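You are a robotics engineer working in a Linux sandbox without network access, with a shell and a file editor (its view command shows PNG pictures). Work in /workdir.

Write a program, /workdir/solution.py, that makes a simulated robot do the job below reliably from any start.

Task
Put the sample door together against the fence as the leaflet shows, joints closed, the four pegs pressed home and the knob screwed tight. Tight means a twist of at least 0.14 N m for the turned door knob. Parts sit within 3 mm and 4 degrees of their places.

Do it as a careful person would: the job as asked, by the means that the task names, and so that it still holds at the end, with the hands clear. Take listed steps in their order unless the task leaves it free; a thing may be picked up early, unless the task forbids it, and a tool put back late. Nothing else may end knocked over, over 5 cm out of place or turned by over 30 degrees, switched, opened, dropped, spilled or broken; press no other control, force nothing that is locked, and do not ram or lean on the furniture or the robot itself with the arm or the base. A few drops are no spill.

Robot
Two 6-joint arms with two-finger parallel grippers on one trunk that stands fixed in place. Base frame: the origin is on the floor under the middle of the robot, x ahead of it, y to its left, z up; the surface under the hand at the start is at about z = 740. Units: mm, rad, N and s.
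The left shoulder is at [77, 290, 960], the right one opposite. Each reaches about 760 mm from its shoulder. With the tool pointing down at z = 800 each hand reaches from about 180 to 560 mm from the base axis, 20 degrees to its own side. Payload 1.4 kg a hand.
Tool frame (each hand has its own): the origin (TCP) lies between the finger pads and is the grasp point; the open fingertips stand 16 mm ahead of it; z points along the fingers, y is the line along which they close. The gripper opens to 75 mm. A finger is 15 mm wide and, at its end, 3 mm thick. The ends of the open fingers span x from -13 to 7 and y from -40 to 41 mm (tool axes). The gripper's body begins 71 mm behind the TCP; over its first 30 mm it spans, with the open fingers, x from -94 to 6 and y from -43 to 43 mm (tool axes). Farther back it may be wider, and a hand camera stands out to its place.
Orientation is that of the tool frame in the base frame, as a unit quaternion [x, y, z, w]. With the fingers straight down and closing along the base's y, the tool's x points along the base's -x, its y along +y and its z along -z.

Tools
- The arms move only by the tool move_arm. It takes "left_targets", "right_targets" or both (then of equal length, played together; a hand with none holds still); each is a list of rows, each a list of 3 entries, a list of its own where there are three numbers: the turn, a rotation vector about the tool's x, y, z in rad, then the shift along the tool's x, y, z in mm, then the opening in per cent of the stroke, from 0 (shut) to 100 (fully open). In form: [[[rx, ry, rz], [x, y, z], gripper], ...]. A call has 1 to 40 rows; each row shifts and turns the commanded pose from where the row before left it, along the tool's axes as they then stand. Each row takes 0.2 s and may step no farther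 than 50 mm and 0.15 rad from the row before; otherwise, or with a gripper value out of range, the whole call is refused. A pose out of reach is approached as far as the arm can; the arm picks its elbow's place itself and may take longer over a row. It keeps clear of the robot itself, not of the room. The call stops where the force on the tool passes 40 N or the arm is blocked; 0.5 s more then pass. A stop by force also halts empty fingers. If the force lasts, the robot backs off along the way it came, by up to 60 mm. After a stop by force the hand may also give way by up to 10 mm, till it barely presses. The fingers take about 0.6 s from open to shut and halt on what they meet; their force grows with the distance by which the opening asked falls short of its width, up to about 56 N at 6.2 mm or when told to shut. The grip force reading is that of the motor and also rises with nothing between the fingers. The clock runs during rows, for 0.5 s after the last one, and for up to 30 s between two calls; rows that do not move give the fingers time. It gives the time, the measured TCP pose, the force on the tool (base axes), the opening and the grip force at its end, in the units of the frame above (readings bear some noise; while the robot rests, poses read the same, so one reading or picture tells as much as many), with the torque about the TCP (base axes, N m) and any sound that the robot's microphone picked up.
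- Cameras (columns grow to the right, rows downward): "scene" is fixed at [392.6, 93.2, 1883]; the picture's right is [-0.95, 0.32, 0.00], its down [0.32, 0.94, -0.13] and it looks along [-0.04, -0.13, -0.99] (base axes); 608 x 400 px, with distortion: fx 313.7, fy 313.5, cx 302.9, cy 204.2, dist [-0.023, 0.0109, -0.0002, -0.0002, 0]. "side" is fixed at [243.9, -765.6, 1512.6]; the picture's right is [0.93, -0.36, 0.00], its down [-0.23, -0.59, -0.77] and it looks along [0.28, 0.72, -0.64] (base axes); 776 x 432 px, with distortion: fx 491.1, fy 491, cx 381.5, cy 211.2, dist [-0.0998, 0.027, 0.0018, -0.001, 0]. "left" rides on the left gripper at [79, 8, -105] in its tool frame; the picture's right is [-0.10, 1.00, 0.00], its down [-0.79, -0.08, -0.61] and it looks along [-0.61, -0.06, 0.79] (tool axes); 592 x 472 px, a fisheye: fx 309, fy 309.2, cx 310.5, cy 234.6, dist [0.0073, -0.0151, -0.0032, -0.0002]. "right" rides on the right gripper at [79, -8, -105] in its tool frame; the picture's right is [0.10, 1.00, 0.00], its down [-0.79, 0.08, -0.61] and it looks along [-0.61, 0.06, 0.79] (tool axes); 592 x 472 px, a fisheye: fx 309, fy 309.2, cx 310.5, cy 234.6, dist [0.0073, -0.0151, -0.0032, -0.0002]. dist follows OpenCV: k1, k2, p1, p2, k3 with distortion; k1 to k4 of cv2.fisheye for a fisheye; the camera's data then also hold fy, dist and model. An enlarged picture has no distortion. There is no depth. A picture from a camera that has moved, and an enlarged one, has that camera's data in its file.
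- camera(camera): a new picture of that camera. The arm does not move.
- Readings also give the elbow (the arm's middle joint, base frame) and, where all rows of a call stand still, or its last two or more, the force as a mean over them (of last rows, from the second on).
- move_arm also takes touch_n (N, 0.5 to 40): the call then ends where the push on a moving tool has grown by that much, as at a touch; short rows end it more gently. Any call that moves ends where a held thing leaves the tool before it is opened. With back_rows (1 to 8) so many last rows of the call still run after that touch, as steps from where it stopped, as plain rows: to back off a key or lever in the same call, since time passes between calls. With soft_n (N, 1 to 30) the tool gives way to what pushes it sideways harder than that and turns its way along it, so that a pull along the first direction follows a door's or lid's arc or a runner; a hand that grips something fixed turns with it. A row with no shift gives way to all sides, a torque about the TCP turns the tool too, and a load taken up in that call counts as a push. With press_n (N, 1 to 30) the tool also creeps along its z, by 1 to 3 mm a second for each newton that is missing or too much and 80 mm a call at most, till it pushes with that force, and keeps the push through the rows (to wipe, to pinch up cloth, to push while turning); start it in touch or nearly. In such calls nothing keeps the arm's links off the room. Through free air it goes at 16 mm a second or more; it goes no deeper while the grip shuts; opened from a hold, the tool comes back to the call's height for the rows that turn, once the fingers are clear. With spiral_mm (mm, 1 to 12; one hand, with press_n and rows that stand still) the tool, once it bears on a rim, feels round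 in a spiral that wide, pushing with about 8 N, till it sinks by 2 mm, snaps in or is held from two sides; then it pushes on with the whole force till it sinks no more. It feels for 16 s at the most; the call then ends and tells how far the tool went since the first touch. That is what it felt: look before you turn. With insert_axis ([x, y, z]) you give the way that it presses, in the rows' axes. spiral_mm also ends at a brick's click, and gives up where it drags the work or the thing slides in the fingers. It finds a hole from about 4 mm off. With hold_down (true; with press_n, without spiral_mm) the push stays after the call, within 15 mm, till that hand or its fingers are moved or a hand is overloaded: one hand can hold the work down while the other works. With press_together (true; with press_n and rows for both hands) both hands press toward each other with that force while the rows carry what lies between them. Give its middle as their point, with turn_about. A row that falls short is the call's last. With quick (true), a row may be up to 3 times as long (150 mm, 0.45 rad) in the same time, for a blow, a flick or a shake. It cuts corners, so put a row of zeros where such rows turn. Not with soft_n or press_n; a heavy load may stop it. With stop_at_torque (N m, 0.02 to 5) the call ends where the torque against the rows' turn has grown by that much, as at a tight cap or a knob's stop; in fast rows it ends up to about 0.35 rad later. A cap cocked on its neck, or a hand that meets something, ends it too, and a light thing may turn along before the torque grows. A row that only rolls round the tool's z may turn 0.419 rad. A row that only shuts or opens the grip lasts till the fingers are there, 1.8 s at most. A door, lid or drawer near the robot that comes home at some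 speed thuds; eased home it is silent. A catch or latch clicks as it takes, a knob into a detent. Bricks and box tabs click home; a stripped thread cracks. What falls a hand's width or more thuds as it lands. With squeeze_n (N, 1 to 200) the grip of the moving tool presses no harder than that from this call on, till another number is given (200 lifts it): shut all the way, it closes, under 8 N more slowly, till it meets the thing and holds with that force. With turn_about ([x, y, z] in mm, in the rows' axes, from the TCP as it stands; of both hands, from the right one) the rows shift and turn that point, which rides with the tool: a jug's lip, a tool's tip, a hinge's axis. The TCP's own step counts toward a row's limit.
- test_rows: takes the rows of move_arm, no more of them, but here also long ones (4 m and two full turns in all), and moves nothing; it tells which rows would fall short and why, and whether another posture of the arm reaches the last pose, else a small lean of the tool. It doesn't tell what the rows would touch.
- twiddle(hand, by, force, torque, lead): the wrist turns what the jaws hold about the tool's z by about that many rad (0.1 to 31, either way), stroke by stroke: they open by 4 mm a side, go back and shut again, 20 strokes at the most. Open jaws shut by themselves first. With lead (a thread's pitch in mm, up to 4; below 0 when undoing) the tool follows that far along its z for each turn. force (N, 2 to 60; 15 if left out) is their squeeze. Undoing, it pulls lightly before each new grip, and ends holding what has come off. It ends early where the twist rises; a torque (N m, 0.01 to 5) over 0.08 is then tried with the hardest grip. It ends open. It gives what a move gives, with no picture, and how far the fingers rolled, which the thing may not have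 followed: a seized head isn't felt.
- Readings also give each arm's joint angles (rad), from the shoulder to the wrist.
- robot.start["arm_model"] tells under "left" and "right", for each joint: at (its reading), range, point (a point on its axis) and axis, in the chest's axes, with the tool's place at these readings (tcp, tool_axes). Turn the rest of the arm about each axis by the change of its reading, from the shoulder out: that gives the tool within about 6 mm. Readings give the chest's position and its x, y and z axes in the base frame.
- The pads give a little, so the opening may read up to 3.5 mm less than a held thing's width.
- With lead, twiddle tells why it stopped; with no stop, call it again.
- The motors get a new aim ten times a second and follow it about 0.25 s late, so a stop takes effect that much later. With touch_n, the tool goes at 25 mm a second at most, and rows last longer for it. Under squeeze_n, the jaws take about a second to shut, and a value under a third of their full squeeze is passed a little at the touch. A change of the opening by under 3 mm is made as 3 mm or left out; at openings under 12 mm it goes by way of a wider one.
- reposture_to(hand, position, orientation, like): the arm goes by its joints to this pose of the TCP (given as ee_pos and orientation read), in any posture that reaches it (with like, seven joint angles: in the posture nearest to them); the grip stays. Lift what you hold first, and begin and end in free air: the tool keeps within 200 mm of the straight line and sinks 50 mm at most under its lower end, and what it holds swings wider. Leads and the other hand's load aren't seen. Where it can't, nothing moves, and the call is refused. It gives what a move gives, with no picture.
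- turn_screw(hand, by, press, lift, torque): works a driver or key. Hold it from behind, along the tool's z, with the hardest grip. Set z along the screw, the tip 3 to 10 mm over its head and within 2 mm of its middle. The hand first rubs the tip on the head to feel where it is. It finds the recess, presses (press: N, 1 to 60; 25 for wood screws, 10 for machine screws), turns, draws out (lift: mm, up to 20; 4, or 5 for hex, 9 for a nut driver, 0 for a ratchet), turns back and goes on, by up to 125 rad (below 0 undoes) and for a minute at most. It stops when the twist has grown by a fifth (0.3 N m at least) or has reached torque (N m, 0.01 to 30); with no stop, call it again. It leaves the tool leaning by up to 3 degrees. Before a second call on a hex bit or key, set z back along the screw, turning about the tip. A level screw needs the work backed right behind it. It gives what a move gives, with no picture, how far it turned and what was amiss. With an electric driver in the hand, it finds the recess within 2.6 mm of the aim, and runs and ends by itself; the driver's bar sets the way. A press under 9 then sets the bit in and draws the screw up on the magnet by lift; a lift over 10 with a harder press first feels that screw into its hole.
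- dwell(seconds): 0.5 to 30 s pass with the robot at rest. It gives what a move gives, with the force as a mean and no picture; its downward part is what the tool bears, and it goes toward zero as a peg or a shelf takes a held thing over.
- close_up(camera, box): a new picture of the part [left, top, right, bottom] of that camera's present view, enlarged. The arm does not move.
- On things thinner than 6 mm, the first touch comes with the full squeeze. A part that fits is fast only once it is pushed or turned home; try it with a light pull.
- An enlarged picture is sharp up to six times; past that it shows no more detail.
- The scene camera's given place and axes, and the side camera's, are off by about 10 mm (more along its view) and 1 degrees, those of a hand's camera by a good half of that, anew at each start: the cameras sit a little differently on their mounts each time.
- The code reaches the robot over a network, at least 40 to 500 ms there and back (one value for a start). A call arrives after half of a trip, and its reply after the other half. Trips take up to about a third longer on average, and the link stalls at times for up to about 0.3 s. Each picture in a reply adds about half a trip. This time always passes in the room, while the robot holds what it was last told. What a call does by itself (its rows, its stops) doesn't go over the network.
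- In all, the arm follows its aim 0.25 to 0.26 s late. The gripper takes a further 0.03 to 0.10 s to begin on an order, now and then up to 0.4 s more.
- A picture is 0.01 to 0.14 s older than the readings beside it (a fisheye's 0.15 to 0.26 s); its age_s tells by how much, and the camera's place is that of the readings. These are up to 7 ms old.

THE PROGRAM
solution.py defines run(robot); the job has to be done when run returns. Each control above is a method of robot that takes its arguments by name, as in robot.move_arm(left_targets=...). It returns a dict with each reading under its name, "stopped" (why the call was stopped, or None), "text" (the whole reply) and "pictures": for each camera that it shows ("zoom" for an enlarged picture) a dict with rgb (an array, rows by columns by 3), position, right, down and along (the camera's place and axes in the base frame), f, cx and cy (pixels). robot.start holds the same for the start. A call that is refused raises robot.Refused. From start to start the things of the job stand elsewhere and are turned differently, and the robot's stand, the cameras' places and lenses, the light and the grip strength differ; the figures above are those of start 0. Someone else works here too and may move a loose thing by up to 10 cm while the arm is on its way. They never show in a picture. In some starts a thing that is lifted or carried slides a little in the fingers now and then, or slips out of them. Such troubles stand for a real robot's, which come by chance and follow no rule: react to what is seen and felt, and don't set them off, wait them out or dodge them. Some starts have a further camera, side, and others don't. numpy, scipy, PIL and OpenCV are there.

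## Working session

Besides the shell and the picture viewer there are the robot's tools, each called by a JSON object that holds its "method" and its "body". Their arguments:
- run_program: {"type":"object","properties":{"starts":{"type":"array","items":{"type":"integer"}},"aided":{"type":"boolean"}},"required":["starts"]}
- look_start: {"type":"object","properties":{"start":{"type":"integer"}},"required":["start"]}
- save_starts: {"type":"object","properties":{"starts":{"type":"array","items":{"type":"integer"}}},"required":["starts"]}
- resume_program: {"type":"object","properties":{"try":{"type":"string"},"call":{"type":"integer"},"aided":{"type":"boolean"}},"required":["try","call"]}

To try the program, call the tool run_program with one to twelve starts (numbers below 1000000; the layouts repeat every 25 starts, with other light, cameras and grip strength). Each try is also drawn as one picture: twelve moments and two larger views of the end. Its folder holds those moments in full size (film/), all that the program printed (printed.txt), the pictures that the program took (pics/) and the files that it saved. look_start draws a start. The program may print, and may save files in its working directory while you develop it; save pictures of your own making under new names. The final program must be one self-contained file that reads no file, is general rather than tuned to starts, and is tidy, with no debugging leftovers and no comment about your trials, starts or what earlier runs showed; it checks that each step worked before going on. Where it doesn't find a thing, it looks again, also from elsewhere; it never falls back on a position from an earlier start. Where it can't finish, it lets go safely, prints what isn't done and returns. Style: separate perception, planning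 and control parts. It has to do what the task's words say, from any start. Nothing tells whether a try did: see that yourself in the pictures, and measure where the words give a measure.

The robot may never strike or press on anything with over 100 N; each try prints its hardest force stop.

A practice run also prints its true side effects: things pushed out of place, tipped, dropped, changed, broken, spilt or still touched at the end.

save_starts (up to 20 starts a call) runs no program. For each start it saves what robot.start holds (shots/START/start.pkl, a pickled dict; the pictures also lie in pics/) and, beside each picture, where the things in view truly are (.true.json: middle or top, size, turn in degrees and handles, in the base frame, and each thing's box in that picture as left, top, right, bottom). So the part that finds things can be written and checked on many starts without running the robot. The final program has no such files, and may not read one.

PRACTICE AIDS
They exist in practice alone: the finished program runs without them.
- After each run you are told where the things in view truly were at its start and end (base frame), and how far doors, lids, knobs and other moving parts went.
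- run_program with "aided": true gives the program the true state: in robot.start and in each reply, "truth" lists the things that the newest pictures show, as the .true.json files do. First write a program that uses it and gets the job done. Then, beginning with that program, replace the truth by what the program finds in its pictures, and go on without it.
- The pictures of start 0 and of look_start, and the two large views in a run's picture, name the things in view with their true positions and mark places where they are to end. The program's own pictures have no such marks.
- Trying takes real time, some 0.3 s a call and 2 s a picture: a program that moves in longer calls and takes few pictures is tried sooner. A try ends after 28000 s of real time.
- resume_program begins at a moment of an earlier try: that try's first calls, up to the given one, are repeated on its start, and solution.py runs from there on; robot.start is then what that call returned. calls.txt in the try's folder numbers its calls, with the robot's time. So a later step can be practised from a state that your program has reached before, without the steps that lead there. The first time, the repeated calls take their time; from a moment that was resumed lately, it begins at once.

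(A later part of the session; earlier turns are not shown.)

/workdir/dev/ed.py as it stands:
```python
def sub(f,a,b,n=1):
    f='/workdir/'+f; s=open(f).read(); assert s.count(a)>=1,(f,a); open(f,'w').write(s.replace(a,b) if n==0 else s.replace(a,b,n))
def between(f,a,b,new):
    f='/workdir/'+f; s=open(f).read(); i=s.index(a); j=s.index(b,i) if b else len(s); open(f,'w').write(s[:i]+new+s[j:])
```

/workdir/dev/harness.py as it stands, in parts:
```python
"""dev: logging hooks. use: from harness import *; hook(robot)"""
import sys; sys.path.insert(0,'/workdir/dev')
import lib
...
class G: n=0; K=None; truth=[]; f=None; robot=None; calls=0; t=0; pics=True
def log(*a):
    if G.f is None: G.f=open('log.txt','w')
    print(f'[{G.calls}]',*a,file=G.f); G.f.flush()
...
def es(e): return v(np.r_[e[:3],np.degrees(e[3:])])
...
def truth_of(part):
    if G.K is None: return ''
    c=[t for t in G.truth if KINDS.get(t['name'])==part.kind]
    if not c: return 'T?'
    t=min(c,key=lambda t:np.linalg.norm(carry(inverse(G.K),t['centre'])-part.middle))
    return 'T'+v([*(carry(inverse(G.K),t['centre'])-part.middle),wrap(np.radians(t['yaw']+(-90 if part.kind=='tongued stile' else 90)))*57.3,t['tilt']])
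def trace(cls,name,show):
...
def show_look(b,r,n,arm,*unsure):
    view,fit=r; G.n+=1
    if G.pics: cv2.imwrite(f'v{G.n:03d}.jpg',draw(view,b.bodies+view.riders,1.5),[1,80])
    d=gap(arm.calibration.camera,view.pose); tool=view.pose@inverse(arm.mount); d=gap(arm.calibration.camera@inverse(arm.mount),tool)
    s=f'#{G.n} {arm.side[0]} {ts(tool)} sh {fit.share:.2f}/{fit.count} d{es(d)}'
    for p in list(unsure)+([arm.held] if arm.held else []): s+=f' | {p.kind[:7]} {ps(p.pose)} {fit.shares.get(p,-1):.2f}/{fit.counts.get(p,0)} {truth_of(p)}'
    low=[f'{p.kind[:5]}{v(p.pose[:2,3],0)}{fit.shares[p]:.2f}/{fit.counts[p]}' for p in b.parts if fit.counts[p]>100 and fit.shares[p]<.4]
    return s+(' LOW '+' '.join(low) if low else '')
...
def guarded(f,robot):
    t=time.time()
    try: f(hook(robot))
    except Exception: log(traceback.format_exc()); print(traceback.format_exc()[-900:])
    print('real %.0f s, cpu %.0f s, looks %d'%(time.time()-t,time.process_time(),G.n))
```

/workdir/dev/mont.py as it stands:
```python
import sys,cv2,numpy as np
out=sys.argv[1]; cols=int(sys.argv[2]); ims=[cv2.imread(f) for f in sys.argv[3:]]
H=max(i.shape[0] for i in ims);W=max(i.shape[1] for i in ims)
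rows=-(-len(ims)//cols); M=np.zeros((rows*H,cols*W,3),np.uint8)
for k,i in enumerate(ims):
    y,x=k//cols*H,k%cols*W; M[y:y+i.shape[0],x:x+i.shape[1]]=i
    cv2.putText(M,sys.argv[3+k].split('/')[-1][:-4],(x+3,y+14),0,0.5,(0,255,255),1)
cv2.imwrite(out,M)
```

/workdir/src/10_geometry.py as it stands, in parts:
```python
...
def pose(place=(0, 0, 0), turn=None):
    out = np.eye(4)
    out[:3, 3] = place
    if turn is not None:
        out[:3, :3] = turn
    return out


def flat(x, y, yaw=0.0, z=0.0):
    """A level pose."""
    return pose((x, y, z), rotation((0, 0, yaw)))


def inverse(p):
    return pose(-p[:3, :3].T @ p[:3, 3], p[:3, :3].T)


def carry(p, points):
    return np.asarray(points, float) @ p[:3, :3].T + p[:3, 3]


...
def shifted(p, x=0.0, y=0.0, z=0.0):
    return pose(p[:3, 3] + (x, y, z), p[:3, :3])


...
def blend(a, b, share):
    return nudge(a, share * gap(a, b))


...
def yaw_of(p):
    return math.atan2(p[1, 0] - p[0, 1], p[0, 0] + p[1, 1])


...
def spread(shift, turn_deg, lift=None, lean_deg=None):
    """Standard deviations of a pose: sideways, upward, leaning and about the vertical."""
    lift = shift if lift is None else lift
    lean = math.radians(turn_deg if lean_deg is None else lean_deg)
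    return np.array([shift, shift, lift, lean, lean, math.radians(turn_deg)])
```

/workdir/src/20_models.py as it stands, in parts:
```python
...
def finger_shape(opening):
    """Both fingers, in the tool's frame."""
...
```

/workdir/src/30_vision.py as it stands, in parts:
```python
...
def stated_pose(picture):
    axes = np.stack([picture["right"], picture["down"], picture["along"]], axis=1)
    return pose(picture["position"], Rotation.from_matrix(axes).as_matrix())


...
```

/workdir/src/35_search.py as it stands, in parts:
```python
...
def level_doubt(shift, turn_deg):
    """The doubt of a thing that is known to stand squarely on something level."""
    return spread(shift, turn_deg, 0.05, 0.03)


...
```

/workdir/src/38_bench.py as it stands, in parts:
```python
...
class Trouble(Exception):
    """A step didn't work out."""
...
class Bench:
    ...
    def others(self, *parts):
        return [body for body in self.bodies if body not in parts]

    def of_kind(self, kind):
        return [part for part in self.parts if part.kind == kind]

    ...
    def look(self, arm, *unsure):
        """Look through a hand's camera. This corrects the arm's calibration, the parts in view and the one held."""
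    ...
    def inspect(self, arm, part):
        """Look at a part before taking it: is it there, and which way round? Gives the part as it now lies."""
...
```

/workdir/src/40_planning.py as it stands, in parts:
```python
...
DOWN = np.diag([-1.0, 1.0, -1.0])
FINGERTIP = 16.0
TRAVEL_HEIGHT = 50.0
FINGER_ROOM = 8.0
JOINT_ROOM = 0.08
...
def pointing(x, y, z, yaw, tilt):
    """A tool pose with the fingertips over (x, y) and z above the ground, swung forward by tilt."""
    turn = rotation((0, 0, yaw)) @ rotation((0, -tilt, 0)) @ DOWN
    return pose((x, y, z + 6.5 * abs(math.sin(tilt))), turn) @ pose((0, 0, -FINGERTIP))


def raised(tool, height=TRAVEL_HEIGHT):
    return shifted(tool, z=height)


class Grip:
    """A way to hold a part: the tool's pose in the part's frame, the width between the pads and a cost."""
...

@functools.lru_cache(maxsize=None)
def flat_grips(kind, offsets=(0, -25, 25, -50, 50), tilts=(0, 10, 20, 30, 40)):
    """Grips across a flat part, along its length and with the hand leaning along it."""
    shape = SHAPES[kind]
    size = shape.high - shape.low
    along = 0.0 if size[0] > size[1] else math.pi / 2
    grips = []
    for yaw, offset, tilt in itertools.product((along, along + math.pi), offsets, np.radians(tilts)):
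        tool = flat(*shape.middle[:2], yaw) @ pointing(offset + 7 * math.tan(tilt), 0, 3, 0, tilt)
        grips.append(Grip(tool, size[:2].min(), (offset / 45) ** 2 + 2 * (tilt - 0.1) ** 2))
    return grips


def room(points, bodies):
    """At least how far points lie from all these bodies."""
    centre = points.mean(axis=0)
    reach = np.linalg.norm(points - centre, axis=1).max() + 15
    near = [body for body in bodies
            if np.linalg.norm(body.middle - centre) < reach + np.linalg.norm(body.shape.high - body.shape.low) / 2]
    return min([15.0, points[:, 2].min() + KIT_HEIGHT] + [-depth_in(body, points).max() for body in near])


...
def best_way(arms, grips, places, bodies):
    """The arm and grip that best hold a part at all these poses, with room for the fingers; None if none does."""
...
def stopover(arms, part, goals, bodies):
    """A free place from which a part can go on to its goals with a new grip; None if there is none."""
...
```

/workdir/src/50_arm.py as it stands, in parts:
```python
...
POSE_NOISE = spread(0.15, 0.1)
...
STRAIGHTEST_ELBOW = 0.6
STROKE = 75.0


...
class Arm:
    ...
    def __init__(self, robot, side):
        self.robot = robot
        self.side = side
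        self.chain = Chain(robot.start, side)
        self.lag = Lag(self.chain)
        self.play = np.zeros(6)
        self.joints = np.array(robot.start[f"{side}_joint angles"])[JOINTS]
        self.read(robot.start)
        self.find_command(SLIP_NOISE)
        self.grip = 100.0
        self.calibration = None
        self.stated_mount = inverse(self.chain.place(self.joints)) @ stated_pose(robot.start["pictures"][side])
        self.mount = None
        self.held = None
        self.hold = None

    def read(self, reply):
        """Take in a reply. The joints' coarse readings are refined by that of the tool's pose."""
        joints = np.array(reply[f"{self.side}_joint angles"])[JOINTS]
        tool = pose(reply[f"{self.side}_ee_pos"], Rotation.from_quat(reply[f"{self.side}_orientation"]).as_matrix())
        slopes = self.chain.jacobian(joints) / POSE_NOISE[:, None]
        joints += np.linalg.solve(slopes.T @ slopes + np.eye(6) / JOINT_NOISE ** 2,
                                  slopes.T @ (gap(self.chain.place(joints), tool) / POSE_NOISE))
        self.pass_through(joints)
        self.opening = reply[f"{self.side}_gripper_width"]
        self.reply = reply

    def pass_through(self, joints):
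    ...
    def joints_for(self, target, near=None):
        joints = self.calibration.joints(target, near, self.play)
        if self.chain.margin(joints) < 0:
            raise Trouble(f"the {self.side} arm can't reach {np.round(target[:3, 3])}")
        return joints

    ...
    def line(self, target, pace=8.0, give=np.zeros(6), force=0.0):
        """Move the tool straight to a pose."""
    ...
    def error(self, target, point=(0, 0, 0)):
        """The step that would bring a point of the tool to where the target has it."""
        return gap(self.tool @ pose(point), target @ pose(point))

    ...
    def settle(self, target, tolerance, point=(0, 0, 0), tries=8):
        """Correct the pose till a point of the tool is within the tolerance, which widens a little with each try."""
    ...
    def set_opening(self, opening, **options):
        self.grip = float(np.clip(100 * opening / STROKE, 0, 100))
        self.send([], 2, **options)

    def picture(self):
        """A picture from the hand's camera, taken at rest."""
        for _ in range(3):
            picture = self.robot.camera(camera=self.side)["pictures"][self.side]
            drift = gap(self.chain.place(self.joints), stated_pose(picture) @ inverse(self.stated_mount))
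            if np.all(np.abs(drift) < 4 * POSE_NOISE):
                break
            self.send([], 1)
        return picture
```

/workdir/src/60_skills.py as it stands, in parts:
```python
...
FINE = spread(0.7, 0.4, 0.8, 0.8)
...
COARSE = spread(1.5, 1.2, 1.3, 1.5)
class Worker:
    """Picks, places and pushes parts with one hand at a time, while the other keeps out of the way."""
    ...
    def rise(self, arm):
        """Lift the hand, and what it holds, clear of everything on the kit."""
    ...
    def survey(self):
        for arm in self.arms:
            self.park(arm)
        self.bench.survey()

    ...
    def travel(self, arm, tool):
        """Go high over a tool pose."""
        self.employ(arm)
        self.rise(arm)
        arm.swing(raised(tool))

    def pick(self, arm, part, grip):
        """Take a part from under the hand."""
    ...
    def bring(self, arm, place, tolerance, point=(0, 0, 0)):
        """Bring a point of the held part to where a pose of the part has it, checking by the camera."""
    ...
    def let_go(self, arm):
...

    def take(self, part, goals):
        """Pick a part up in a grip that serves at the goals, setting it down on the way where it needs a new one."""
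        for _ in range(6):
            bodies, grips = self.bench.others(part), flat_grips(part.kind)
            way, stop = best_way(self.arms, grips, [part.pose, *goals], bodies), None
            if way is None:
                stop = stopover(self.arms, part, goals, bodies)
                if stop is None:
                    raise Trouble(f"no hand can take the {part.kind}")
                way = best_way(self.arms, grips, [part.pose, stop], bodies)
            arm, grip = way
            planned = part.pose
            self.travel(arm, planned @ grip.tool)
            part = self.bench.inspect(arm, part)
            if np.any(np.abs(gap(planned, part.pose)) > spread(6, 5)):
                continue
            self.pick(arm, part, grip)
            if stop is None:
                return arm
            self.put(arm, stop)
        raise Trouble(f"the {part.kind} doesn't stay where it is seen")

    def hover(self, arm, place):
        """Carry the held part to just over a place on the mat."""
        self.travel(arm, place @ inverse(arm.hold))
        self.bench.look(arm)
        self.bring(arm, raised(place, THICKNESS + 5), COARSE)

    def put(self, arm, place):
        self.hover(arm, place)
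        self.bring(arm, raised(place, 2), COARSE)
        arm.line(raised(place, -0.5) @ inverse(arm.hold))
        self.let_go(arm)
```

```bash
cd /workdir; cut -c1-260 runs/019_start11/log.txt
```

```text
[1] swing l (-306.3 536.7 227.6 60.2 2.4) err (0.3 2.1 -2.9 -0.5 0.6 0.1)
[2] swing r (-306.3 -476.7 227.6 -60.2 2.4) err (0.2 0.6 -2.1 1.1 0.1 -0.2)
[6] survey grooved(112.0 0.0 0.0 0.0 0.0) peg(5.0 -375.0 2.0 0.0 0.0) peg(43.0 -375.0 2.0 0.0 0.0) peg(81.0 -375.0 2.0 0.0 0.0) peg(119.0 -375.0 2.0 0.0 0.0) tongued(-120.0 -294.0 0.0 0.1 0.0) rail(38.7 -204.4 -0.0 -0.1 0.0) rail(38.9 -279.9 0.0 -0.1 0.0) boar
[7] swing r (-44.7 -90.0 147.2 -0.0 17.2) err (2.9 -0.6 11.2 0.8 -1.5 -0.0)
[10] look #1 r (-37.0 -65.3 138.3 -1.1 16.0) sh 0.77/2587 d(9.8 23.8 2.1 0.2 -0.1 -1.1)
[11] swing r (-91.2 -133.0 117.0 68.8 11.5) err (-3.5 1.9 -1.2 -0.1 0.2 0.3)
[17] look #2 r (-86.4 -135.9 119.4 68.8 11.6) sh 0.77/1562 d(1.7 -0.6 1.0 0.1 -0.0 0.2)
[18] swing r (-24.7 -250.0 107.2 -0.0 17.2) err (1.0 -0.4 0.9 0.0 -0.2 -0.4)
[19] look #3 r (-28.0 -247.1 106.3 0.6 17.0) sh 0.84/1789 d(-2.3 2.5 0.0 0.3 -0.1 0.2)
[20] swing r (37.1 -204.4 69.9 -0.1 10.0) err (-0.0 2.5 1.1 -0.1 0.1 0.2)
[21] look #4 r (38.0 -207.0 68.0 -0.4 10.1) sh 0.82/1393 d(0.9 -0.1 -0.8 -0.0 -0.1 -0.1) | rail (39.3 -204.6 0.0 -0.2 0.0) 0.83/221 T(0.7 -0.4 -0.0 0.0 0.0)
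[23] line (37.7 -204.6 41.9 -0.2 10.0) err (-0.1 -1.3 -0.8 -0.2 -0.1 0.2) F(-0.5 -0.6 0.7) f=0.0
[24] look #5 r (38.2 -203.7 42.8 -0.4 10.0) sh 0.81/1313 d(0.3 -0.5 0.2 -0.1 -0.1 -0.0) | rail (39.3 -204.5 -0.0 -0.2 0.0) 0.81/228 T(0.7 -0.5 0.0 0.0 0.0)
[25] line (37.7 -204.5 19.9 -0.2 10.0) err (-0.1 1.3 -0.6 0.1 0.1 0.3) F(0.4 -0.1 1.4) f=0.0
[27] pick rail opening 37.4 force 55.8
[28] line (37.3 -206.2 69.8 -0.4 10.1) err (-0.5 -0.5 -1.9 -0.1 0.4 -0.1) F(-0.9 -0.4 -2.8) f=0.0
[29] swing r (-13.0 -111.0 69.8 -0.0 10.1) err (2.3 0.8 1.1 0.1 -0.2 0.2)
[30] look #6 r (-16.1 -111.9 67.5 -0.2 9.7) sh 0.81/1317 d(-0.9 -0.1 -1.1 -0.1 0.2 -0.0) | rail (-13.6 -111.9 47.8 0.1 0.4) 0.75/191 T(0.6 -1.1 -0.8 0.0 0.0)
[31] line (-13.6 -111.1 42.8 -0.3 9.8) err (0.9 0.9 0.6 0.4 -0.3 0.2) F(1.1 -0.6 0.3) f=0.0
[32] look #7 r (-14.6 -111.4 43.0 -0.4 9.6) sh 0.81/1167 d(-0.1 0.5 0.9 -0.0 -0.1 0.1) | rail (-12.0 -111.5 23.2 -0.2 0.5) 0.80/181 T(1.0 -0.6 -0.2 0.0 0.0)
[33] line (-13.6 -111.1 20.6 -0.3 9.9) err (0.6 0.7 0.0 0.3 -0.2 0.1) F(0.5 0.8 0.0) f=0.0
[34] look #8 r (-14.2 -111.5 20.6 -0.4 9.7) sh 0.79/801 d(0.0 0.3 0.0 0.0 -0.0 -0.0) | rail (-11.6 -111.6 0.9 -0.2 0.4) 0.79/211 T(0.6 -0.5 0.1 0.0 0.0)
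[35] line (-3.6 -111.1 20.3 -0.2 9.6) err (1.0 -0.5 0.3 0.3 0.0 -0.1) F(-4.1 -1.6 0.2) f=0.0
[36] look #9 r (-4.3 -111.0 20.3 -0.2 9.7) sh 0.80/786 d(0.3 -0.5 0.2 0.0 -0.0 -0.1) | rail (-1.2 -111.0 0.4 0.1 0.5) 0.78/204 T(0.1 -1.0 -0.4 0.0 0.0)
[37] line (5.8 -111.1 20.4 -0.3 9.9) err (0.0 -0.5 0.5 0.3 0.0 -0.1) F(-3.4 -1.0 0.4) f=0.0
[38] look #10 r (5.8 -110.6 19.9 -0.1 9.9) sh 0.81/811 d(-0.0 -0.0 0.0 0.0 -0.0 0.0) | rail (9.0 -110.7 0.1 0.2 0.4) 0.76/191 T(0.0 -0.4 -0.1 0.0 0.0)
[39] line (13.8 -111.1 20.4 -0.3 9.9) err (0.1 0.1 -0.2 0.2 -0.4 -0.3) F(-3.7 -0.4 -0.1) f=0.0
[40] look #11 r (13.6 -111.2 20.5 0.0 9.5) sh 0.82/777 d(-0.0 0.0 -0.2 0.0 0.0 -0.0) | rail (16.1 -111.1 0.7 0.3 0.2) 0.80/197 T(-0.2 -0.9 0.3 0.0 1.0)
[41] line (18.4 -111.1 20.4 -0.2 9.7) err (0.2 -0.4 0.0 0.2 -0.3 -0.0) F(-4.7 -1.8 -1.0) f=0.0
[42] look #12 r (18.2 -110.4 20.5 -0.1 9.4) sh 0.81/746 d(-0.0 0.3 0.2 0.1 0.0 0.1) | rail (21.3 -110.4 0.7 0.1 0.6) 0.78/183 T(-0.3 -0.7 0.3 0.0 1.0)
[43] line (18.8 -111.1 20.1 -0.3 9.9) err (-0.7 -0.4 -1.2 0.2 -0.2 -0.1) F(0.5 1.3 -0.6) f=3.5
[44] look #13 r (18.4 -110.7 20.5 -0.1 9.5) sh 0.81/746 d(-1.1 -0.0 -0.8 -0.0 0.2 0.0) | rail (21.4 -110.7 0.7 0.2 0.5) 0.78/183 T(-0.5 -0.4 0.3 0.0 1.0)
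[45] line (18.4 -110.7 20.5 -0.1 9.5) err (1.1 -0.1 0.6 -0.0 -0.2 0.1) F(-1.6 0.5 -0.6) f=0.0
[46] look #14 r (18.1 -110.5 20.5 -0.2 9.5) sh 0.82/746 d(0.9 0.1 0.6 0.1 -0.2 0.0) | rail (21.2 -110.5 0.7 0.1 0.5) 0.78/183 T(-0.2 -0.6 0.3 0.0 1.0)
[48] line (18.2 -110.5 66.9 -0.2 9.5) err (-1.6 -0.2 -0.1 -0.1 0.2 -0.2) F(-0.4 1.0 -2.2) f=0.0
[49] look #15 r (20.0 -110.3 66.9 -0.0 9.7) sh 0.83/1406 d(0.2 -0.1 -0.1 -0.1 -0.0 -0.0) | rail (20.4 -110.6 -0.0 0.2 0.0) 0.84/202 T(0.6 -0.4 0.0 0.0 0.0)
[50] swing r (38.2 -279.7 69.9 -0.1 10.0) err (-1.3 0.1 -1.4 -0.1 0.0 0.1)
[51] look #16 r (39.8 -279.4 71.0 -0.3 10.0) sh 0.84/1170 d(0.3 0.5 -0.2 0.1 -0.0 -0.1) | rail (39.2 -279.7 -0.0 -0.2 0.0) 0.85/214 T(0.8 -0.3 0.0 0.0 0.0)
[53] line (37.7 -279.7 41.9 -0.2 10.0) err (-0.7 -0.5 -2.8 -0.1 0.3 0.1) F(0.9 -0.6 0.6) f=0.0
[56] look #17 r (38.6 -279.7 44.4 -0.3 10.4) sh 0.81/1072 d(-0.1 -0.5 -0.1 0.1 -0.0 -0.0) | rail (39.3 -279.5 -0.0 -0.2 0.0) 0.79/228 T(0.7 -0.5 0.0 0.0 0.0)
[57] line (37.7 -279.5 19.9 -0.2 10.0) err (-0.3 0.2 -0.9 -0.1 0.4 -0.1) F(0.2 -0.2 0.7) f=0.0
[59] pick rail opening 37.4 force 55.4
[60] line (38.3 -279.8 70.6 -0.1 10.5) err (0.7 0.4 2.6 -0.1 -0.1 0.1) F(-0.6 0.1 -2.1) f=0.0
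[61] swing r (-60.0 39.1 70.6 90.0 10.5) err (0.3 3.4 0.0 -0.1 -0.3 0.4)
[67] look #18 r (-59.1 35.0 71.0 89.7 10.4) sh 0.66/983 d(1.3 -1.2 0.9 -0.1 -0.2 0.1) | rail (-59.3 36.0 50.7 89.8 0.3) 0.78/212 T(0.3 0.1 -0.7 90.0 1.0)
[68] line (-59.8 39.2 43.4 89.9 10.2) err (1.2 1.6 2.5 0.2 -0.2 -0.1) F(-0.3 -0.6 0.8) f=0.0
[74] look #19 r (-61.3 37.4 39.7 90.1 10.0) sh 0.83/535 d(0.1 -0.1 -0.2 0.1 -0.1 0.1) | rail (-61.5 38.2 19.5 90.2 0.1) 0.79/212 T(0.5 0.8 -0.5 90.0 1.0)
[80] settle 6x left (0.8 1.1 1.7 -0.1 0.2 -0.2)
[86] look #20 r (-61.0 38.0 41.4 90.2 10.2) sh 0.80/583 d(-0.4 -0.2 -0.6 -0.1 0.0 0.1) | rail (-61.1 38.8 21.2 90.3 0.4) 0.79/212 T(0.1 1.2 -1.2 90.0 1.0)
[89] settle 3x left (0.7 1.1 1.6 -0.1 0.4 -0.3)
[95] look #21 r (-60.5 38.4 42.5 90.3 10.4) sh 0.78/626 d(0.0 0.1 0.4 0.1 -0.0 0.0) | rail (-60.5 39.3 22.3 90.3 0.6) 0.77/212 T(-0.4 0.7 -1.3 90.0 1.0)
[96] line (-59.8 39.2 22.2 89.9 10.2) err (-0.9 -0.2 -1.1 -0.1 0.4 -0.1) F(-3.4 -3.0 0.2) f=0.0
[102] look #22 r (-59.0 39.9 22.9 90.1 10.3) sh 0.78/374 d(-0.2 0.4 0.0 0.0 -0.0 0.1) | rail (-59.1 40.8 2.7 90.1 0.4) 0.78/212 T(0.2 1.3 -0.7 90.0 1.0)
[103] line (-59.8 39.2 19.8 89.9 10.2) err (-0.1 -0.3 -1.5 -0.0 0.1 -0.1) F(-0.3 -0.3 3.0) f=0.0
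[105] line (-60.0 39.1 66.9 90.0 10.1) err (-0.9 -0.2 0.1 0.1 0.1 -0.1) F(0.3 -0.2 -2.0) f=0.0
[111] look #23 r (-59.1 39.4 67.9 90.0 10.1) sh 0.72/1336 d(0.1 0.2 0.3 0.1 0.0 -0.1) | rail (-59.9 40.2 0.0 90.1 0.0) 0.78/220 T(-0.1 0.8 -0.0 90.0 0.0)
[112] swing r (-282.4 -474.7 231.7 -61.0 3.1) err (-2.2 1.4 -0.4 0.5 0.3 -0.5)
[113] swing l (-44.7 90.0 147.2 -0.0 17.2) err (2.5 -0.9 13.7 -1.2 -2.0 0.1)
[114] look #24 l (-38.0 122.1 135.5 0.7 13.1) sh 0.62/3588 d(9.2 31.2 2.0 0.0 2.2 0.9)
[115] swing l (-91.2 133.0 117.0 -68.8 11.5) err (1.4 -1.6 1.2 -0.1 -0.5 -0.2)
[121] look #25 l (-91.5 137.2 116.4 -68.3 10.9) sh 0.72/1797 d(1.5 2.8 0.8 0.1 0.5 0.6)
[122] swing l (-24.7 250.0 107.2 -0.0 17.2) err (-1.2 -0.8 1.2 -0.4 0.3 0.3)
[123] look #26 l (-22.9 247.6 106.9 -0.8 17.7) sh 0.66/2998 d(0.6 -3.2 0.9 -0.2 -0.2 -0.5)
[124] swing l (-59.9 43.1 70.3 -89.9 20.0) err (1.3 -4.0 0.9 -0.3 -0.2 -0.6)
[130] look #27 l (-61.0 48.6 68.4 -89.1 19.7) sh 0.74/1440 d(0.0 1.9 -1.2 0.1 0.0 0.3) | rail (-60.1 40.8 -0.0 90.3 0.0) 0.87/212 T(0.1 0.2 0.0 90.0 0.0)
[132] line (-60.1 43.8 42.2 -89.7 20.0) err (-1.3 1.0 -0.1 0.2 0.1 -0.3) F(0.8 0.1 1.1) f=0.0
[138] look #28 l (-59.4 43.1 42.0 -89.5 20.1) sh 0.74/1128 d(0.1 0.5 0.1 -0.0 0.0 0.0) | rail (-60.2 40.7 -0.0 90.3 0.0) 0.85/211 T(0.2 0.3 0.0 90.0 0.0)
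[139] line (-60.2 43.7 20.2 -89.7 20.0) err (-0.5 0.6 -0.6 0.2 0.3 0.1) F(0.6 0.8 1.6) f=0.0
[141] pick rail opening 37.4 force 55.8
[142] line (-59.7 43.0 70.9 -89.8 20.2) err (2.2 -2.0 1.1 -0.2 -0.2 -0.1) F(-0.4 0.4 -3.0) f=0.0
[143] swing l (-13.2 111.0 70.9 -0.0 20.2) err (4.1 0.7 2.1 -0.2 -0.7 0.6)
[144] look #29 l (-17.0 110.2 68.5 -0.8 19.6) sh 0.69/1973 d(0.4 -0.1 -0.2 0.1 -0.1 -0.1) | rail (-15.1 110.2 48.3 179.3 0.7) 0.82/170 T(-0.0 -1.2 -0.3 179.0 1.0)
[145] line (-13.2 111.0 43.2 -0.0 20.2) err (-0.4 1.0 -0.8 -0.1 -0.2 -0.1) F(1.2 0.0 0.4) f=0.0
[146] look #30 l (-12.7 110.2 43.8 0.1 20.0) sh 0.66/1724 d(0.1 0.1 -0.2 -0.0 0.0 0.0) | rail (-10.6 110.1 23.5 -180.0 0.3) 0.84/154 T(0.6 -1.1 0.5 -180.0 0.0)
[147] line (-13.2 111.1 21.1 0.0 20.3) err (-0.4 0.6 0.4 0.1 -0.1 0.2) F(-0.1 0.7 1.5) f=0.0
[148] look #31 l (-12.8 110.6 20.5 -0.1 20.1) sh 0.67/1498 d(-0.1 0.2 -0.2 0.0 0.0 0.0) | rail (-10.4 110.4 0.2 179.9 0.3) 0.84/187 T(0.5 -0.5 -0.2 -180.0 0.0)
[149] line (-3.4 111.1 20.9 0.0 20.1) err (2.3 1.7 0.2 -0.2 -0.2 0.3) F(-2.9 2.1 0.0) f=0.0
[150] look #32 l (-5.3 109.2 21.0 -0.3 19.9) sh 0.69/1432 d(0.4 -0.2 0.3 -0.0 -0.1 -0.0) | rail (-3.0 109.2 0.7 179.7 0.3) 0.86/187 T(-0.1 -0.2 0.3 -180.0 1.0)
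[151] line (6.7 111.1 21.0 0.0 20.1) err (7.8 1.3 -2.1 -0.3 -1.5 0.6) F(-6.5 1.1 2.1) f=0.0
[152] look #33 l (-1.4 109.7 23.0 -0.7 18.6) sh 0.67/1458 d(-0.3 -0.1 0.0 0.1 0.0 -0.1) | rail (0.3 109.7 2.6 179.3 1.7) 0.86/176 T(-0.5 -0.7 0.4 179.0 2.0)
[153] line (14.7 111.1 21.0 0.1 20.2) err (14.9 -0.0 -3.0 -1.1 -2.8 1.1) F(-10.0 0.0 5.0) f=0.0
[154] look #34 l (-0.9 110.4 23.9 -1.1 17.3) sh 0.65/1512 d(-0.7 -0.7 0.0 -0.1 0.1 -0.1) | rail (0.5 110.6 3.4 178.8 2.2) 0.85/177 T(0.2 -0.5 0.6 179.0 2.0)
[155] line (18.9 111.0 21.1 0.1 19.3) err (19.2 0.3 -1.9 -1.0 -3.6 1.0) F(-10.4 3.2 4.7) f=0.0
[156] look #35 l (-0.7 110.6 23.2 -1.1 15.8) sh 0.64/1464 d(-0.3 -0.2 0.2 0.0 0.1 -0.2) | rail (0.5 110.9 2.5 178.6 1.9) 0.86/177 T(0.2 -0.7 0.5 179.0 2.0)
[157] line (20.3 111.0 21.0 0.3 17.2) err (19.5 0.1 -1.5 -0.6 -4.0 1.1) F(-13.9 1.9 4.8) f=5.9
[158] look #36 l (-0.1 110.6 22.3 -0.9 13.1) sh 0.70/1423 d(-0.9 -0.4 -0.2 -0.0 0.2 -0.1) | rail (0.7 110.7 1.2 178.6 1.0) 0.87/182 T(0.2 -0.6 0.8 179.0 1.0)
[159] line (-0.1 110.6 22.3 -0.9 13.1) err (1.2 0.3 -0.7 0.1 -0.4 0.1) F(-3.7 0.6 2.5) f=0.0
[160] look #37 l (-0.5 110.6 22.7 -1.0 12.8) sh 0.69/1431 d(0.8 0.3 -0.3 0.1 -0.2 0.0) | rail (0.2 110.7 1.7 178.6 1.2) 0.87/182 T(0.6 -0.6 0.3 179.0 1.0)
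[162] line (1.7 109.4 67.1 -0.9 13.3) err (-2.5 0.9 -0.6 0.3 0.5 0.0) F(-0.8 0.9 -1.9) f=0.0
[163] look #38 l (4.4 108.9 66.3 -0.8 13.7) sh 0.69/2090 d(0.1 0.4 -1.4 0.0 0.1 0.1) | rail (-0.3 110.5 -0.0 178.7 0.0) 0.87/203 T(0.3 -0.5 0.0 179.0 0.0)
```

```bash
cd /workdir; python3 dev/mont.py /tmp/m.png 2 runs/019_start11/v008.jpg runs/019_start11/v033.jpg
```

```text
(no output)
```

View /tmp/m.png

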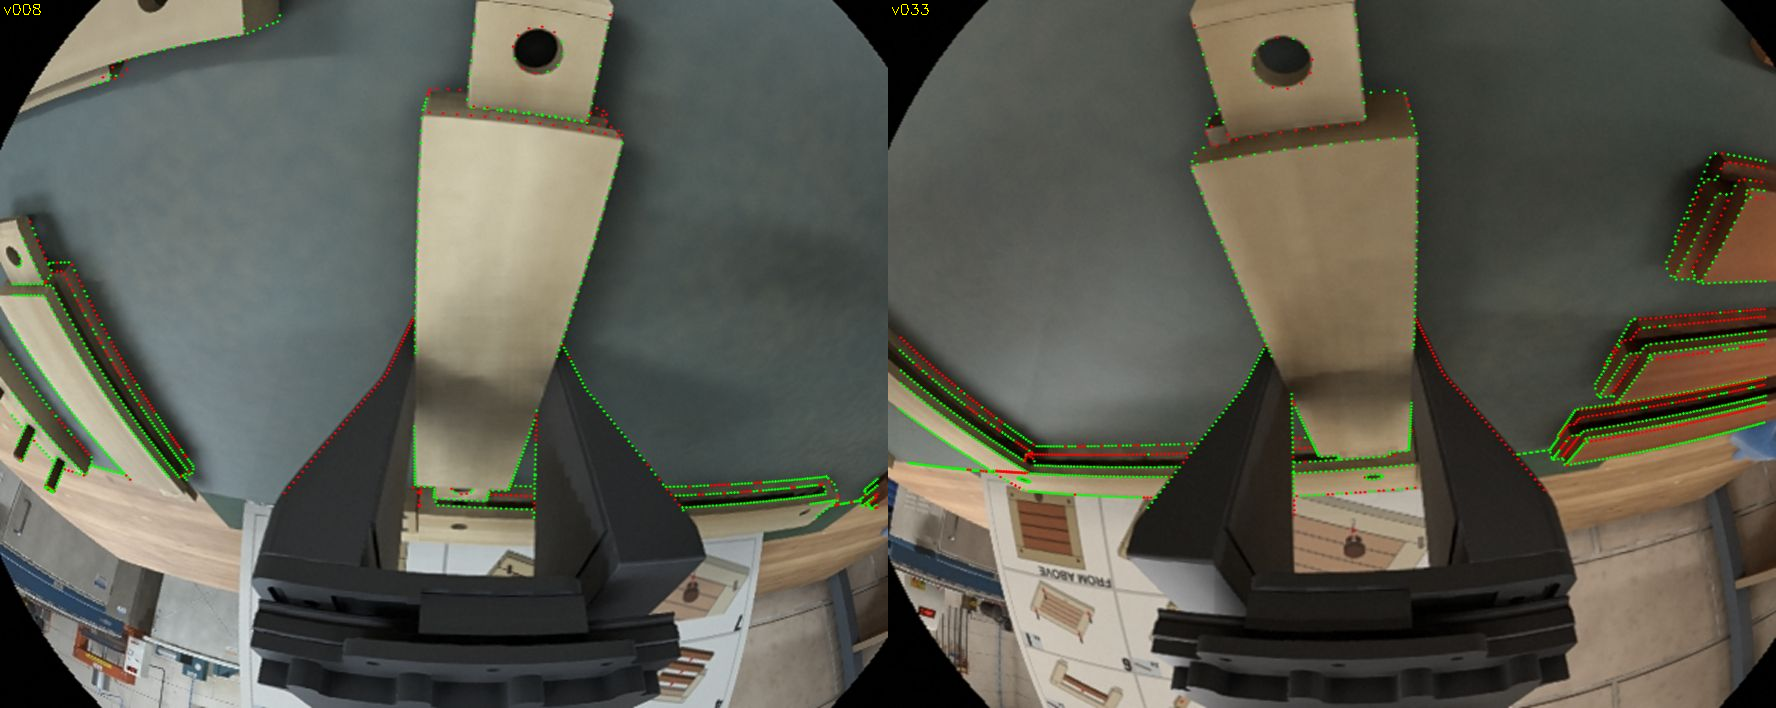

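```bash
cd /workdir; python3 - <<'E'
import sys; sys.path.insert(0,'/workdir/dev')
from ed import *
sub('src/40_planning.py','''def room(points, bodies):''','''@functools.lru_cache(maxsize=None)
def pushers(kind, side, offset=0.0):
    """Ways to set both open fingers against the long side of a board or stile: its +x side or its -x side."""
    shape = SHAPES[kind]
    grips = []
    for yaw, tilt in itertools.product((0, math.pi), np.radians((15, 25, 32, 40))):
        tool = pointing(0, offset, 5, yaw, tilt)
        fingers = carry(tool, finger_shape(STROKE).points)
        nearest = (side * fingers[fingers[:, 2] < THICKNESS - 1, 0]).min()
        touching = shifted(tool, x=(shape.high if side > 0 else shape.low)[0] - side * nearest)
        grips.append(Grip(touching, STROKE - 2 * FINGER_ROOM, 3 * (tilt - 0.5) ** 2))
    return grips


def room(points, bodies):''')
sub('src/40_planning.py','FINGERTIP = 16.0\n','FINGERTIP = 16.0\nSTROKE = 75.0\n')
sub('src/50_arm.py','STROKE = 75.0\n','')
open('/workdir/src/40_planning.py','a').write('''

def drag_plan(arms, part, goals, bodies):
    """Where to draw a board or stile that lies out of reach: its side to draw by and the place; None if nowhere."""
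    side = 1 if part.pose[0, 0] > 0 else -1
    outline = part.shape.points[::6] * (1, 1, 0) + (0, 0, 13.5)
    best = None
    for distance in range(20, 141, 20):
        place = part.pose @ flat(-side * distance, 0)
        points = carry(place, outline)
        if room(points, bodies) < 6 or points[:, 0].min() < -KIT_HALF[0]:
            break
        if best_way(arms, flat_grips(part.kind), [place], bodies):
            best = side, place
            if best_way(arms, flat_grips(part.kind, tilts=(0, 10, 20, 30)), [shifted(place, x=20), *goals], bodies):
                break
    return best
''')
between('src/60_skills.py','    def take(self','    def hover(self','''    def reach_for(self, arm, part, tool):
        """Go over a part and look at it. Gives the part, and whether it lies as planned."""
        planned = part.pose
        self.travel(arm, planned @ tool)
        part = self.bench.inspect(arm, part)
        return part, np.all(np.abs(gap(planned, part.pose)) < spread(6, 5))

    def take(self, part, goals):
        """Pick a part up in a grip that serves at the goals. On the way it may be drawn nearer or set down."""
        for _ in range(8):
            bodies, grips = self.bench.others(part), flat_grips(part.kind)
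            way = best_way(self.arms, grips, [part.pose, *goals], bodies)
            stop = None if way else stopover(self.arms, part, goals, bodies)
            if way is None and stop is None:
                part = self.draw_near(part, goals)
                continue
            arm, grip = way or best_way(self.arms, grips, [part.pose, stop], bodies)
            part, as_planned = self.reach_for(arm, part, grip.tool)
            if as_planned:
                self.pick(arm, part, grip)
                if way:
                    return arm
                self.put(arm, stop)
        raise Trouble(f"the {part.kind} doesn't stay where it is seen")

    def draw_near(self, part, goals):
        plan = drag_plan(self.arms, part, goals, self.bench.others(part)) if part.kind != "rail" else None
        if plan is None:
            raise Trouble(f"no hand can take the {part.kind}")
        return self.shove(part, plan[1], plan[0])

    def shove(self, part, place, side=-1, force=0.0, offset=0.0):
        """Slide a board or stile over the mat to a place, with both open fingers against one of its long sides."""
        back = flat(6 * side, 0)
        way = best_way(self.arms, pushers(part.kind, side, offset), [part.pose @ back, place], self.bench.others(part))
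        if way is None:
            raise Trouble(f"no hand can push the {part.kind}")
        arm, grip = way
        part, as_planned = self.reach_for(arm, part, back @ grip.tool)
        if not as_planned:
            return part
        arm.set_opening(STROKE)
        start = part.pose @ back
        arm.line(start @ grip.tool, pace=6)
        arm.settle(start @ grip.tool, COARSE)
        direction = -side * place[:3, 0]
        count = int(np.linalg.norm(gap(start, place)[:3]) / 45) + 1
        for share in np.arange(1, count + 1) / count:
            aim = blend(start, place, share) @ grip.tool
            give = arm.give(arm.joints_for(aim), direction, (0, 0, FINGERTIP))
            arm.line(aim, 5, give, 0.5)
            if arm.error(aim, (0, 0, FINGERTIP))[:3] @ direction > 6:
                break
        if force:
            arm.line(aim, 5, give, force)
        reached = arm.tool @ inverse(grip.tool)
        part.pose, part.doubt = flat(*reached[:2, 3], yaw_of(reached)), level_doubt(2.5, 2)
        arm.line(raised(part.pose @ back @ grip.tool, 3))
        self.rise(arm)
        self.bench.look(arm, part)
        return part

    def feed(self, arm, place):
        """Slide the held rail's tenon into its mortise. Tells whether it went home."""
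        tip = (99 * np.sign(place[0, 0]), 0, 9)
        self.bring(arm, shifted(place, x=-33, z=0.8), FINE, tip)
        lever = carry(arm.hold, tip)
        for short in (27, 22, 17, 9, 0):
            aim = shifted(place, x=-short, z=0.6) @ inverse(arm.hold)
            arm.line(aim, pace=3)
            if arm.error(aim, lever)[0] > 5:
                return False
            if short > 20:
                arm.settle(aim, FINE * (3, 1.3, 1.3, 1, 1, 1), lever)
        arm.line(shifted(aim, x=1), 3, arm.give(arm.joints, np.array([1.0, 0, 0]), lever), 3.0)
        arm.line(arm.tool)
        return arm.error(aim, lever)[0] < 2

''')
sub('src/50_arm.py','''            if np.all(np.abs(drift) < 4 * POSE_NOISE):''','''            self.drift = drift
            if np.all(np.abs(drift) < 4 * POSE_NOISE):''')
sub('src/50_arm.py','''            drift = gap(self.chain.place(self.joints), stated_pose(picture) @ inverse(self.stated_mount))''','''            drift = gap(self.reading, stated_pose(picture) @ inverse(self.stated_mount))''')
sub('src/50_arm.py','''        self.reply = reply
''','''        self.reading = tool
        self.reply = reply
''')
sub('src/50_arm.py','inverse(self.chain.place(self.joints)) @ stated_pose(robot','inverse(self.reading) @ stated_pose(robot')
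sub('dev/harness.py',"""sh {fit.share:.2f}/{fit.count} d{es(d)}'""","""sh {fit.share:.2f}/{fit.count} d{es(d)} n{n} dr{np.abs(arm.drift[:3]).max():.1f}/{np.abs(arm.drift[3:]).max()*57:.1f}'""")
open('/workdir/dev/harness.py','a').write('''
class _P(pickle.Pickler):
    def persistent_id(s,o): return 'robot' if isinstance(o,Logged) else None
class _U(pickle.Unpickler):
    def persistent_load(s,i): return G.robot
def checkpoint(w,name):
    with open(f'cp_{name}.pkl','wb') as f: _P(f).dump((w,G.calls,G.K,G.n))
    log('CHECKPOINT',name)
def restore(path):
    w,G.calls,G.K,G.n=_U(open('/workdir/runs/'+path,'rb')).load(); return w
''')
E
cat > solution.py <<'E'
import sys; sys.path.insert(0,'/workdir/dev')
from harness import *
def main(robot):
    w=Worker(robot); w.survey(); b=w.bench
    for place in (flat(21,-111),flat(21,111,math.pi)):
        rail=max([r for r in b.of_kind('rail') if abs(r.pose[1,3])>150],key=lambda r:r.pose[1,3])
        start=shifted(place,x=-33)
        arm=w.take(rail,[start,place]); w.hover(arm,start)
        for k in range(3):
            ok=w.feed(arm,place); log('feed',ok)
            if ok: break
        w.let_go(arm)
    checkpoint(w,'rails')
    for x in(75,39,3,-33):
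        board=min([r for r in b.of_kind('board') if abs(r.pose[1,3])>150],key=lambda r:r.pose[0,3])
        arm=w.take(board,[flat(-103,0)]); board=arm.held; w.put(arm,flat(-103,0))
        w.shove(board,flat(x,0),force=3); checkpoint(w,f'board{x}')
    arm=w.take(b.of_kind('tongued stile')[0],[flat(-101,0)]); st=arm.held; w.put(arm,flat(-101,0)); checkpoint(w,'stile0')
    w.shove(st,flat(-70,0),force=4); checkpoint(w,'stile')
def run(robot): guarded(main,robot)
E
```

```text
(no output)
```

{"method": "run_program", "body": {"starts": [9], "aided": true}}

```text
start 9: the program ran to its end; ended at 746 s after 582 calls; force stops 0; side effects: door closing is still touched; picture: runs/020_start9/film.png
truly, at the start (base frame, mm): tongued stile middle [394.0, -325.0, 771.0], turned 90.0 degrees; tenoned rail middle [550.0, -235.0, 766.0], turned -90.0 degrees; tenoned rail middle [550.0, -310.0, 766.0], turned -90.0 degrees; tongued board middle [400.0, 275.0, 766.0], turned -90.0 degrees; tongued board middle [474.0, 275.0, 766.0], turned -90.0 degrees; tongued board middle [560.0, 277.0, 766.0], turned 95.0 degrees; tongued board middle [622.0, 275.0, 766.0], turned -90.0 degrees; walnut peg middle [515.0, -405.0, 776.0], turned 0.0 degrees; walnut peg middle [553.0, -405.0, 776.0], turned 0.0 degrees; walnut peg middle [591.0, -405.0, 776.0], turned 0.0 degrees; walnut peg middle [629.0, -405.0, 776.0], turned 0.0 degrees; turned door knob middle [457.0, -381.0, 771.0], turned 119.0 degrees; sample door kit board middle [510.0, -30.0, 755.0], turned -90.0 degrees
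truly, at the end (base frame, mm): tongued stile middle [415.0, -28.0, 779.0], turned 90.0 degrees; tenoned rail middle [531.0, -141.0, 766.0], turned -89.0 degrees; tenoned rail middle [512.0, 82.0, 766.0], turned 89.0 degrees; tongued board middle [588.0, -30.0, 766.0], turned -90.0 degrees; tongued board middle [552.0, -30.0, 766.0], turned -90.0 degrees; tongued board middle [516.0, -30.0, 766.0], turned -90.0 degrees; tongued board middle [480.0, -29.0, 766.0], turned -90.0 degrees; walnut peg middle [515.0, -405.0, 776.0], turned 0.0 degrees; walnut peg middle [553.0, -405.0, 776.0], turned 0.0 degrees; walnut peg middle [591.0, -405.0, 776.0], turned 0.0 degrees; walnut peg middle [629.0, -405.0, 776.0], turned 0.0 degrees; turned door knob middle [457.0, -381.0, 771.0], turned 119.0 degrees; sample door kit board middle [510.0, -30.0, 755.0], turned -90.0 degrees; grooved stile middle [623.0, -29.0, 766.0], turned -90.0 degrees; sample door leaflet middle [808.0, -30.0, 873.0], turned -92.0 degrees; louvre frame middle [650.0, -30.0, 403.0], turned -90.0 degrees
4, in guarded
    try: f(hook(robot))
         ~^^^^^^^^^^^^^
  File "solution.py", line 18, in main
    arm=w.take(b.of_kind('tongued stile')[0],[flat(-101,0)]); st=arm.held; w.put(arm,flat(-101,0)); checkpoint(w,'stile0')
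                                                                           ~~~~~^^^^^^^^^^^^^^^^^^
  File "/workdir/src/60_skills.py", line 184, in put
    self.bring(arm, raised(place, 2), COARSE)
    ~~~~~~~~~~^^^^^^^^^^^^^^^^^^^^^^^^^^^^^^^
  File "/workdir/src/60_skills.py", line 87, in bring
    arm.settle(target, tolerance, lever)
    ~~~~~~~~~~^^^^^^^^^^^^^^^^^^^^^^^^^^
  File "/workdir/dev/harness.py", line 36, in g
    try: r=f(self,*a,**k)
           ~^^^^^^^^^^^^^
  File "/workdir/src/50_arm.py", line 359, in settle
    raise Trouble(f"the {self.side} hand is held back by {error[:3].round()} mm")
lib.Trouble: the right hand is held back by [-2. -1. -6.] mm

real 1006 s, cpu 59 s, looks 77
```

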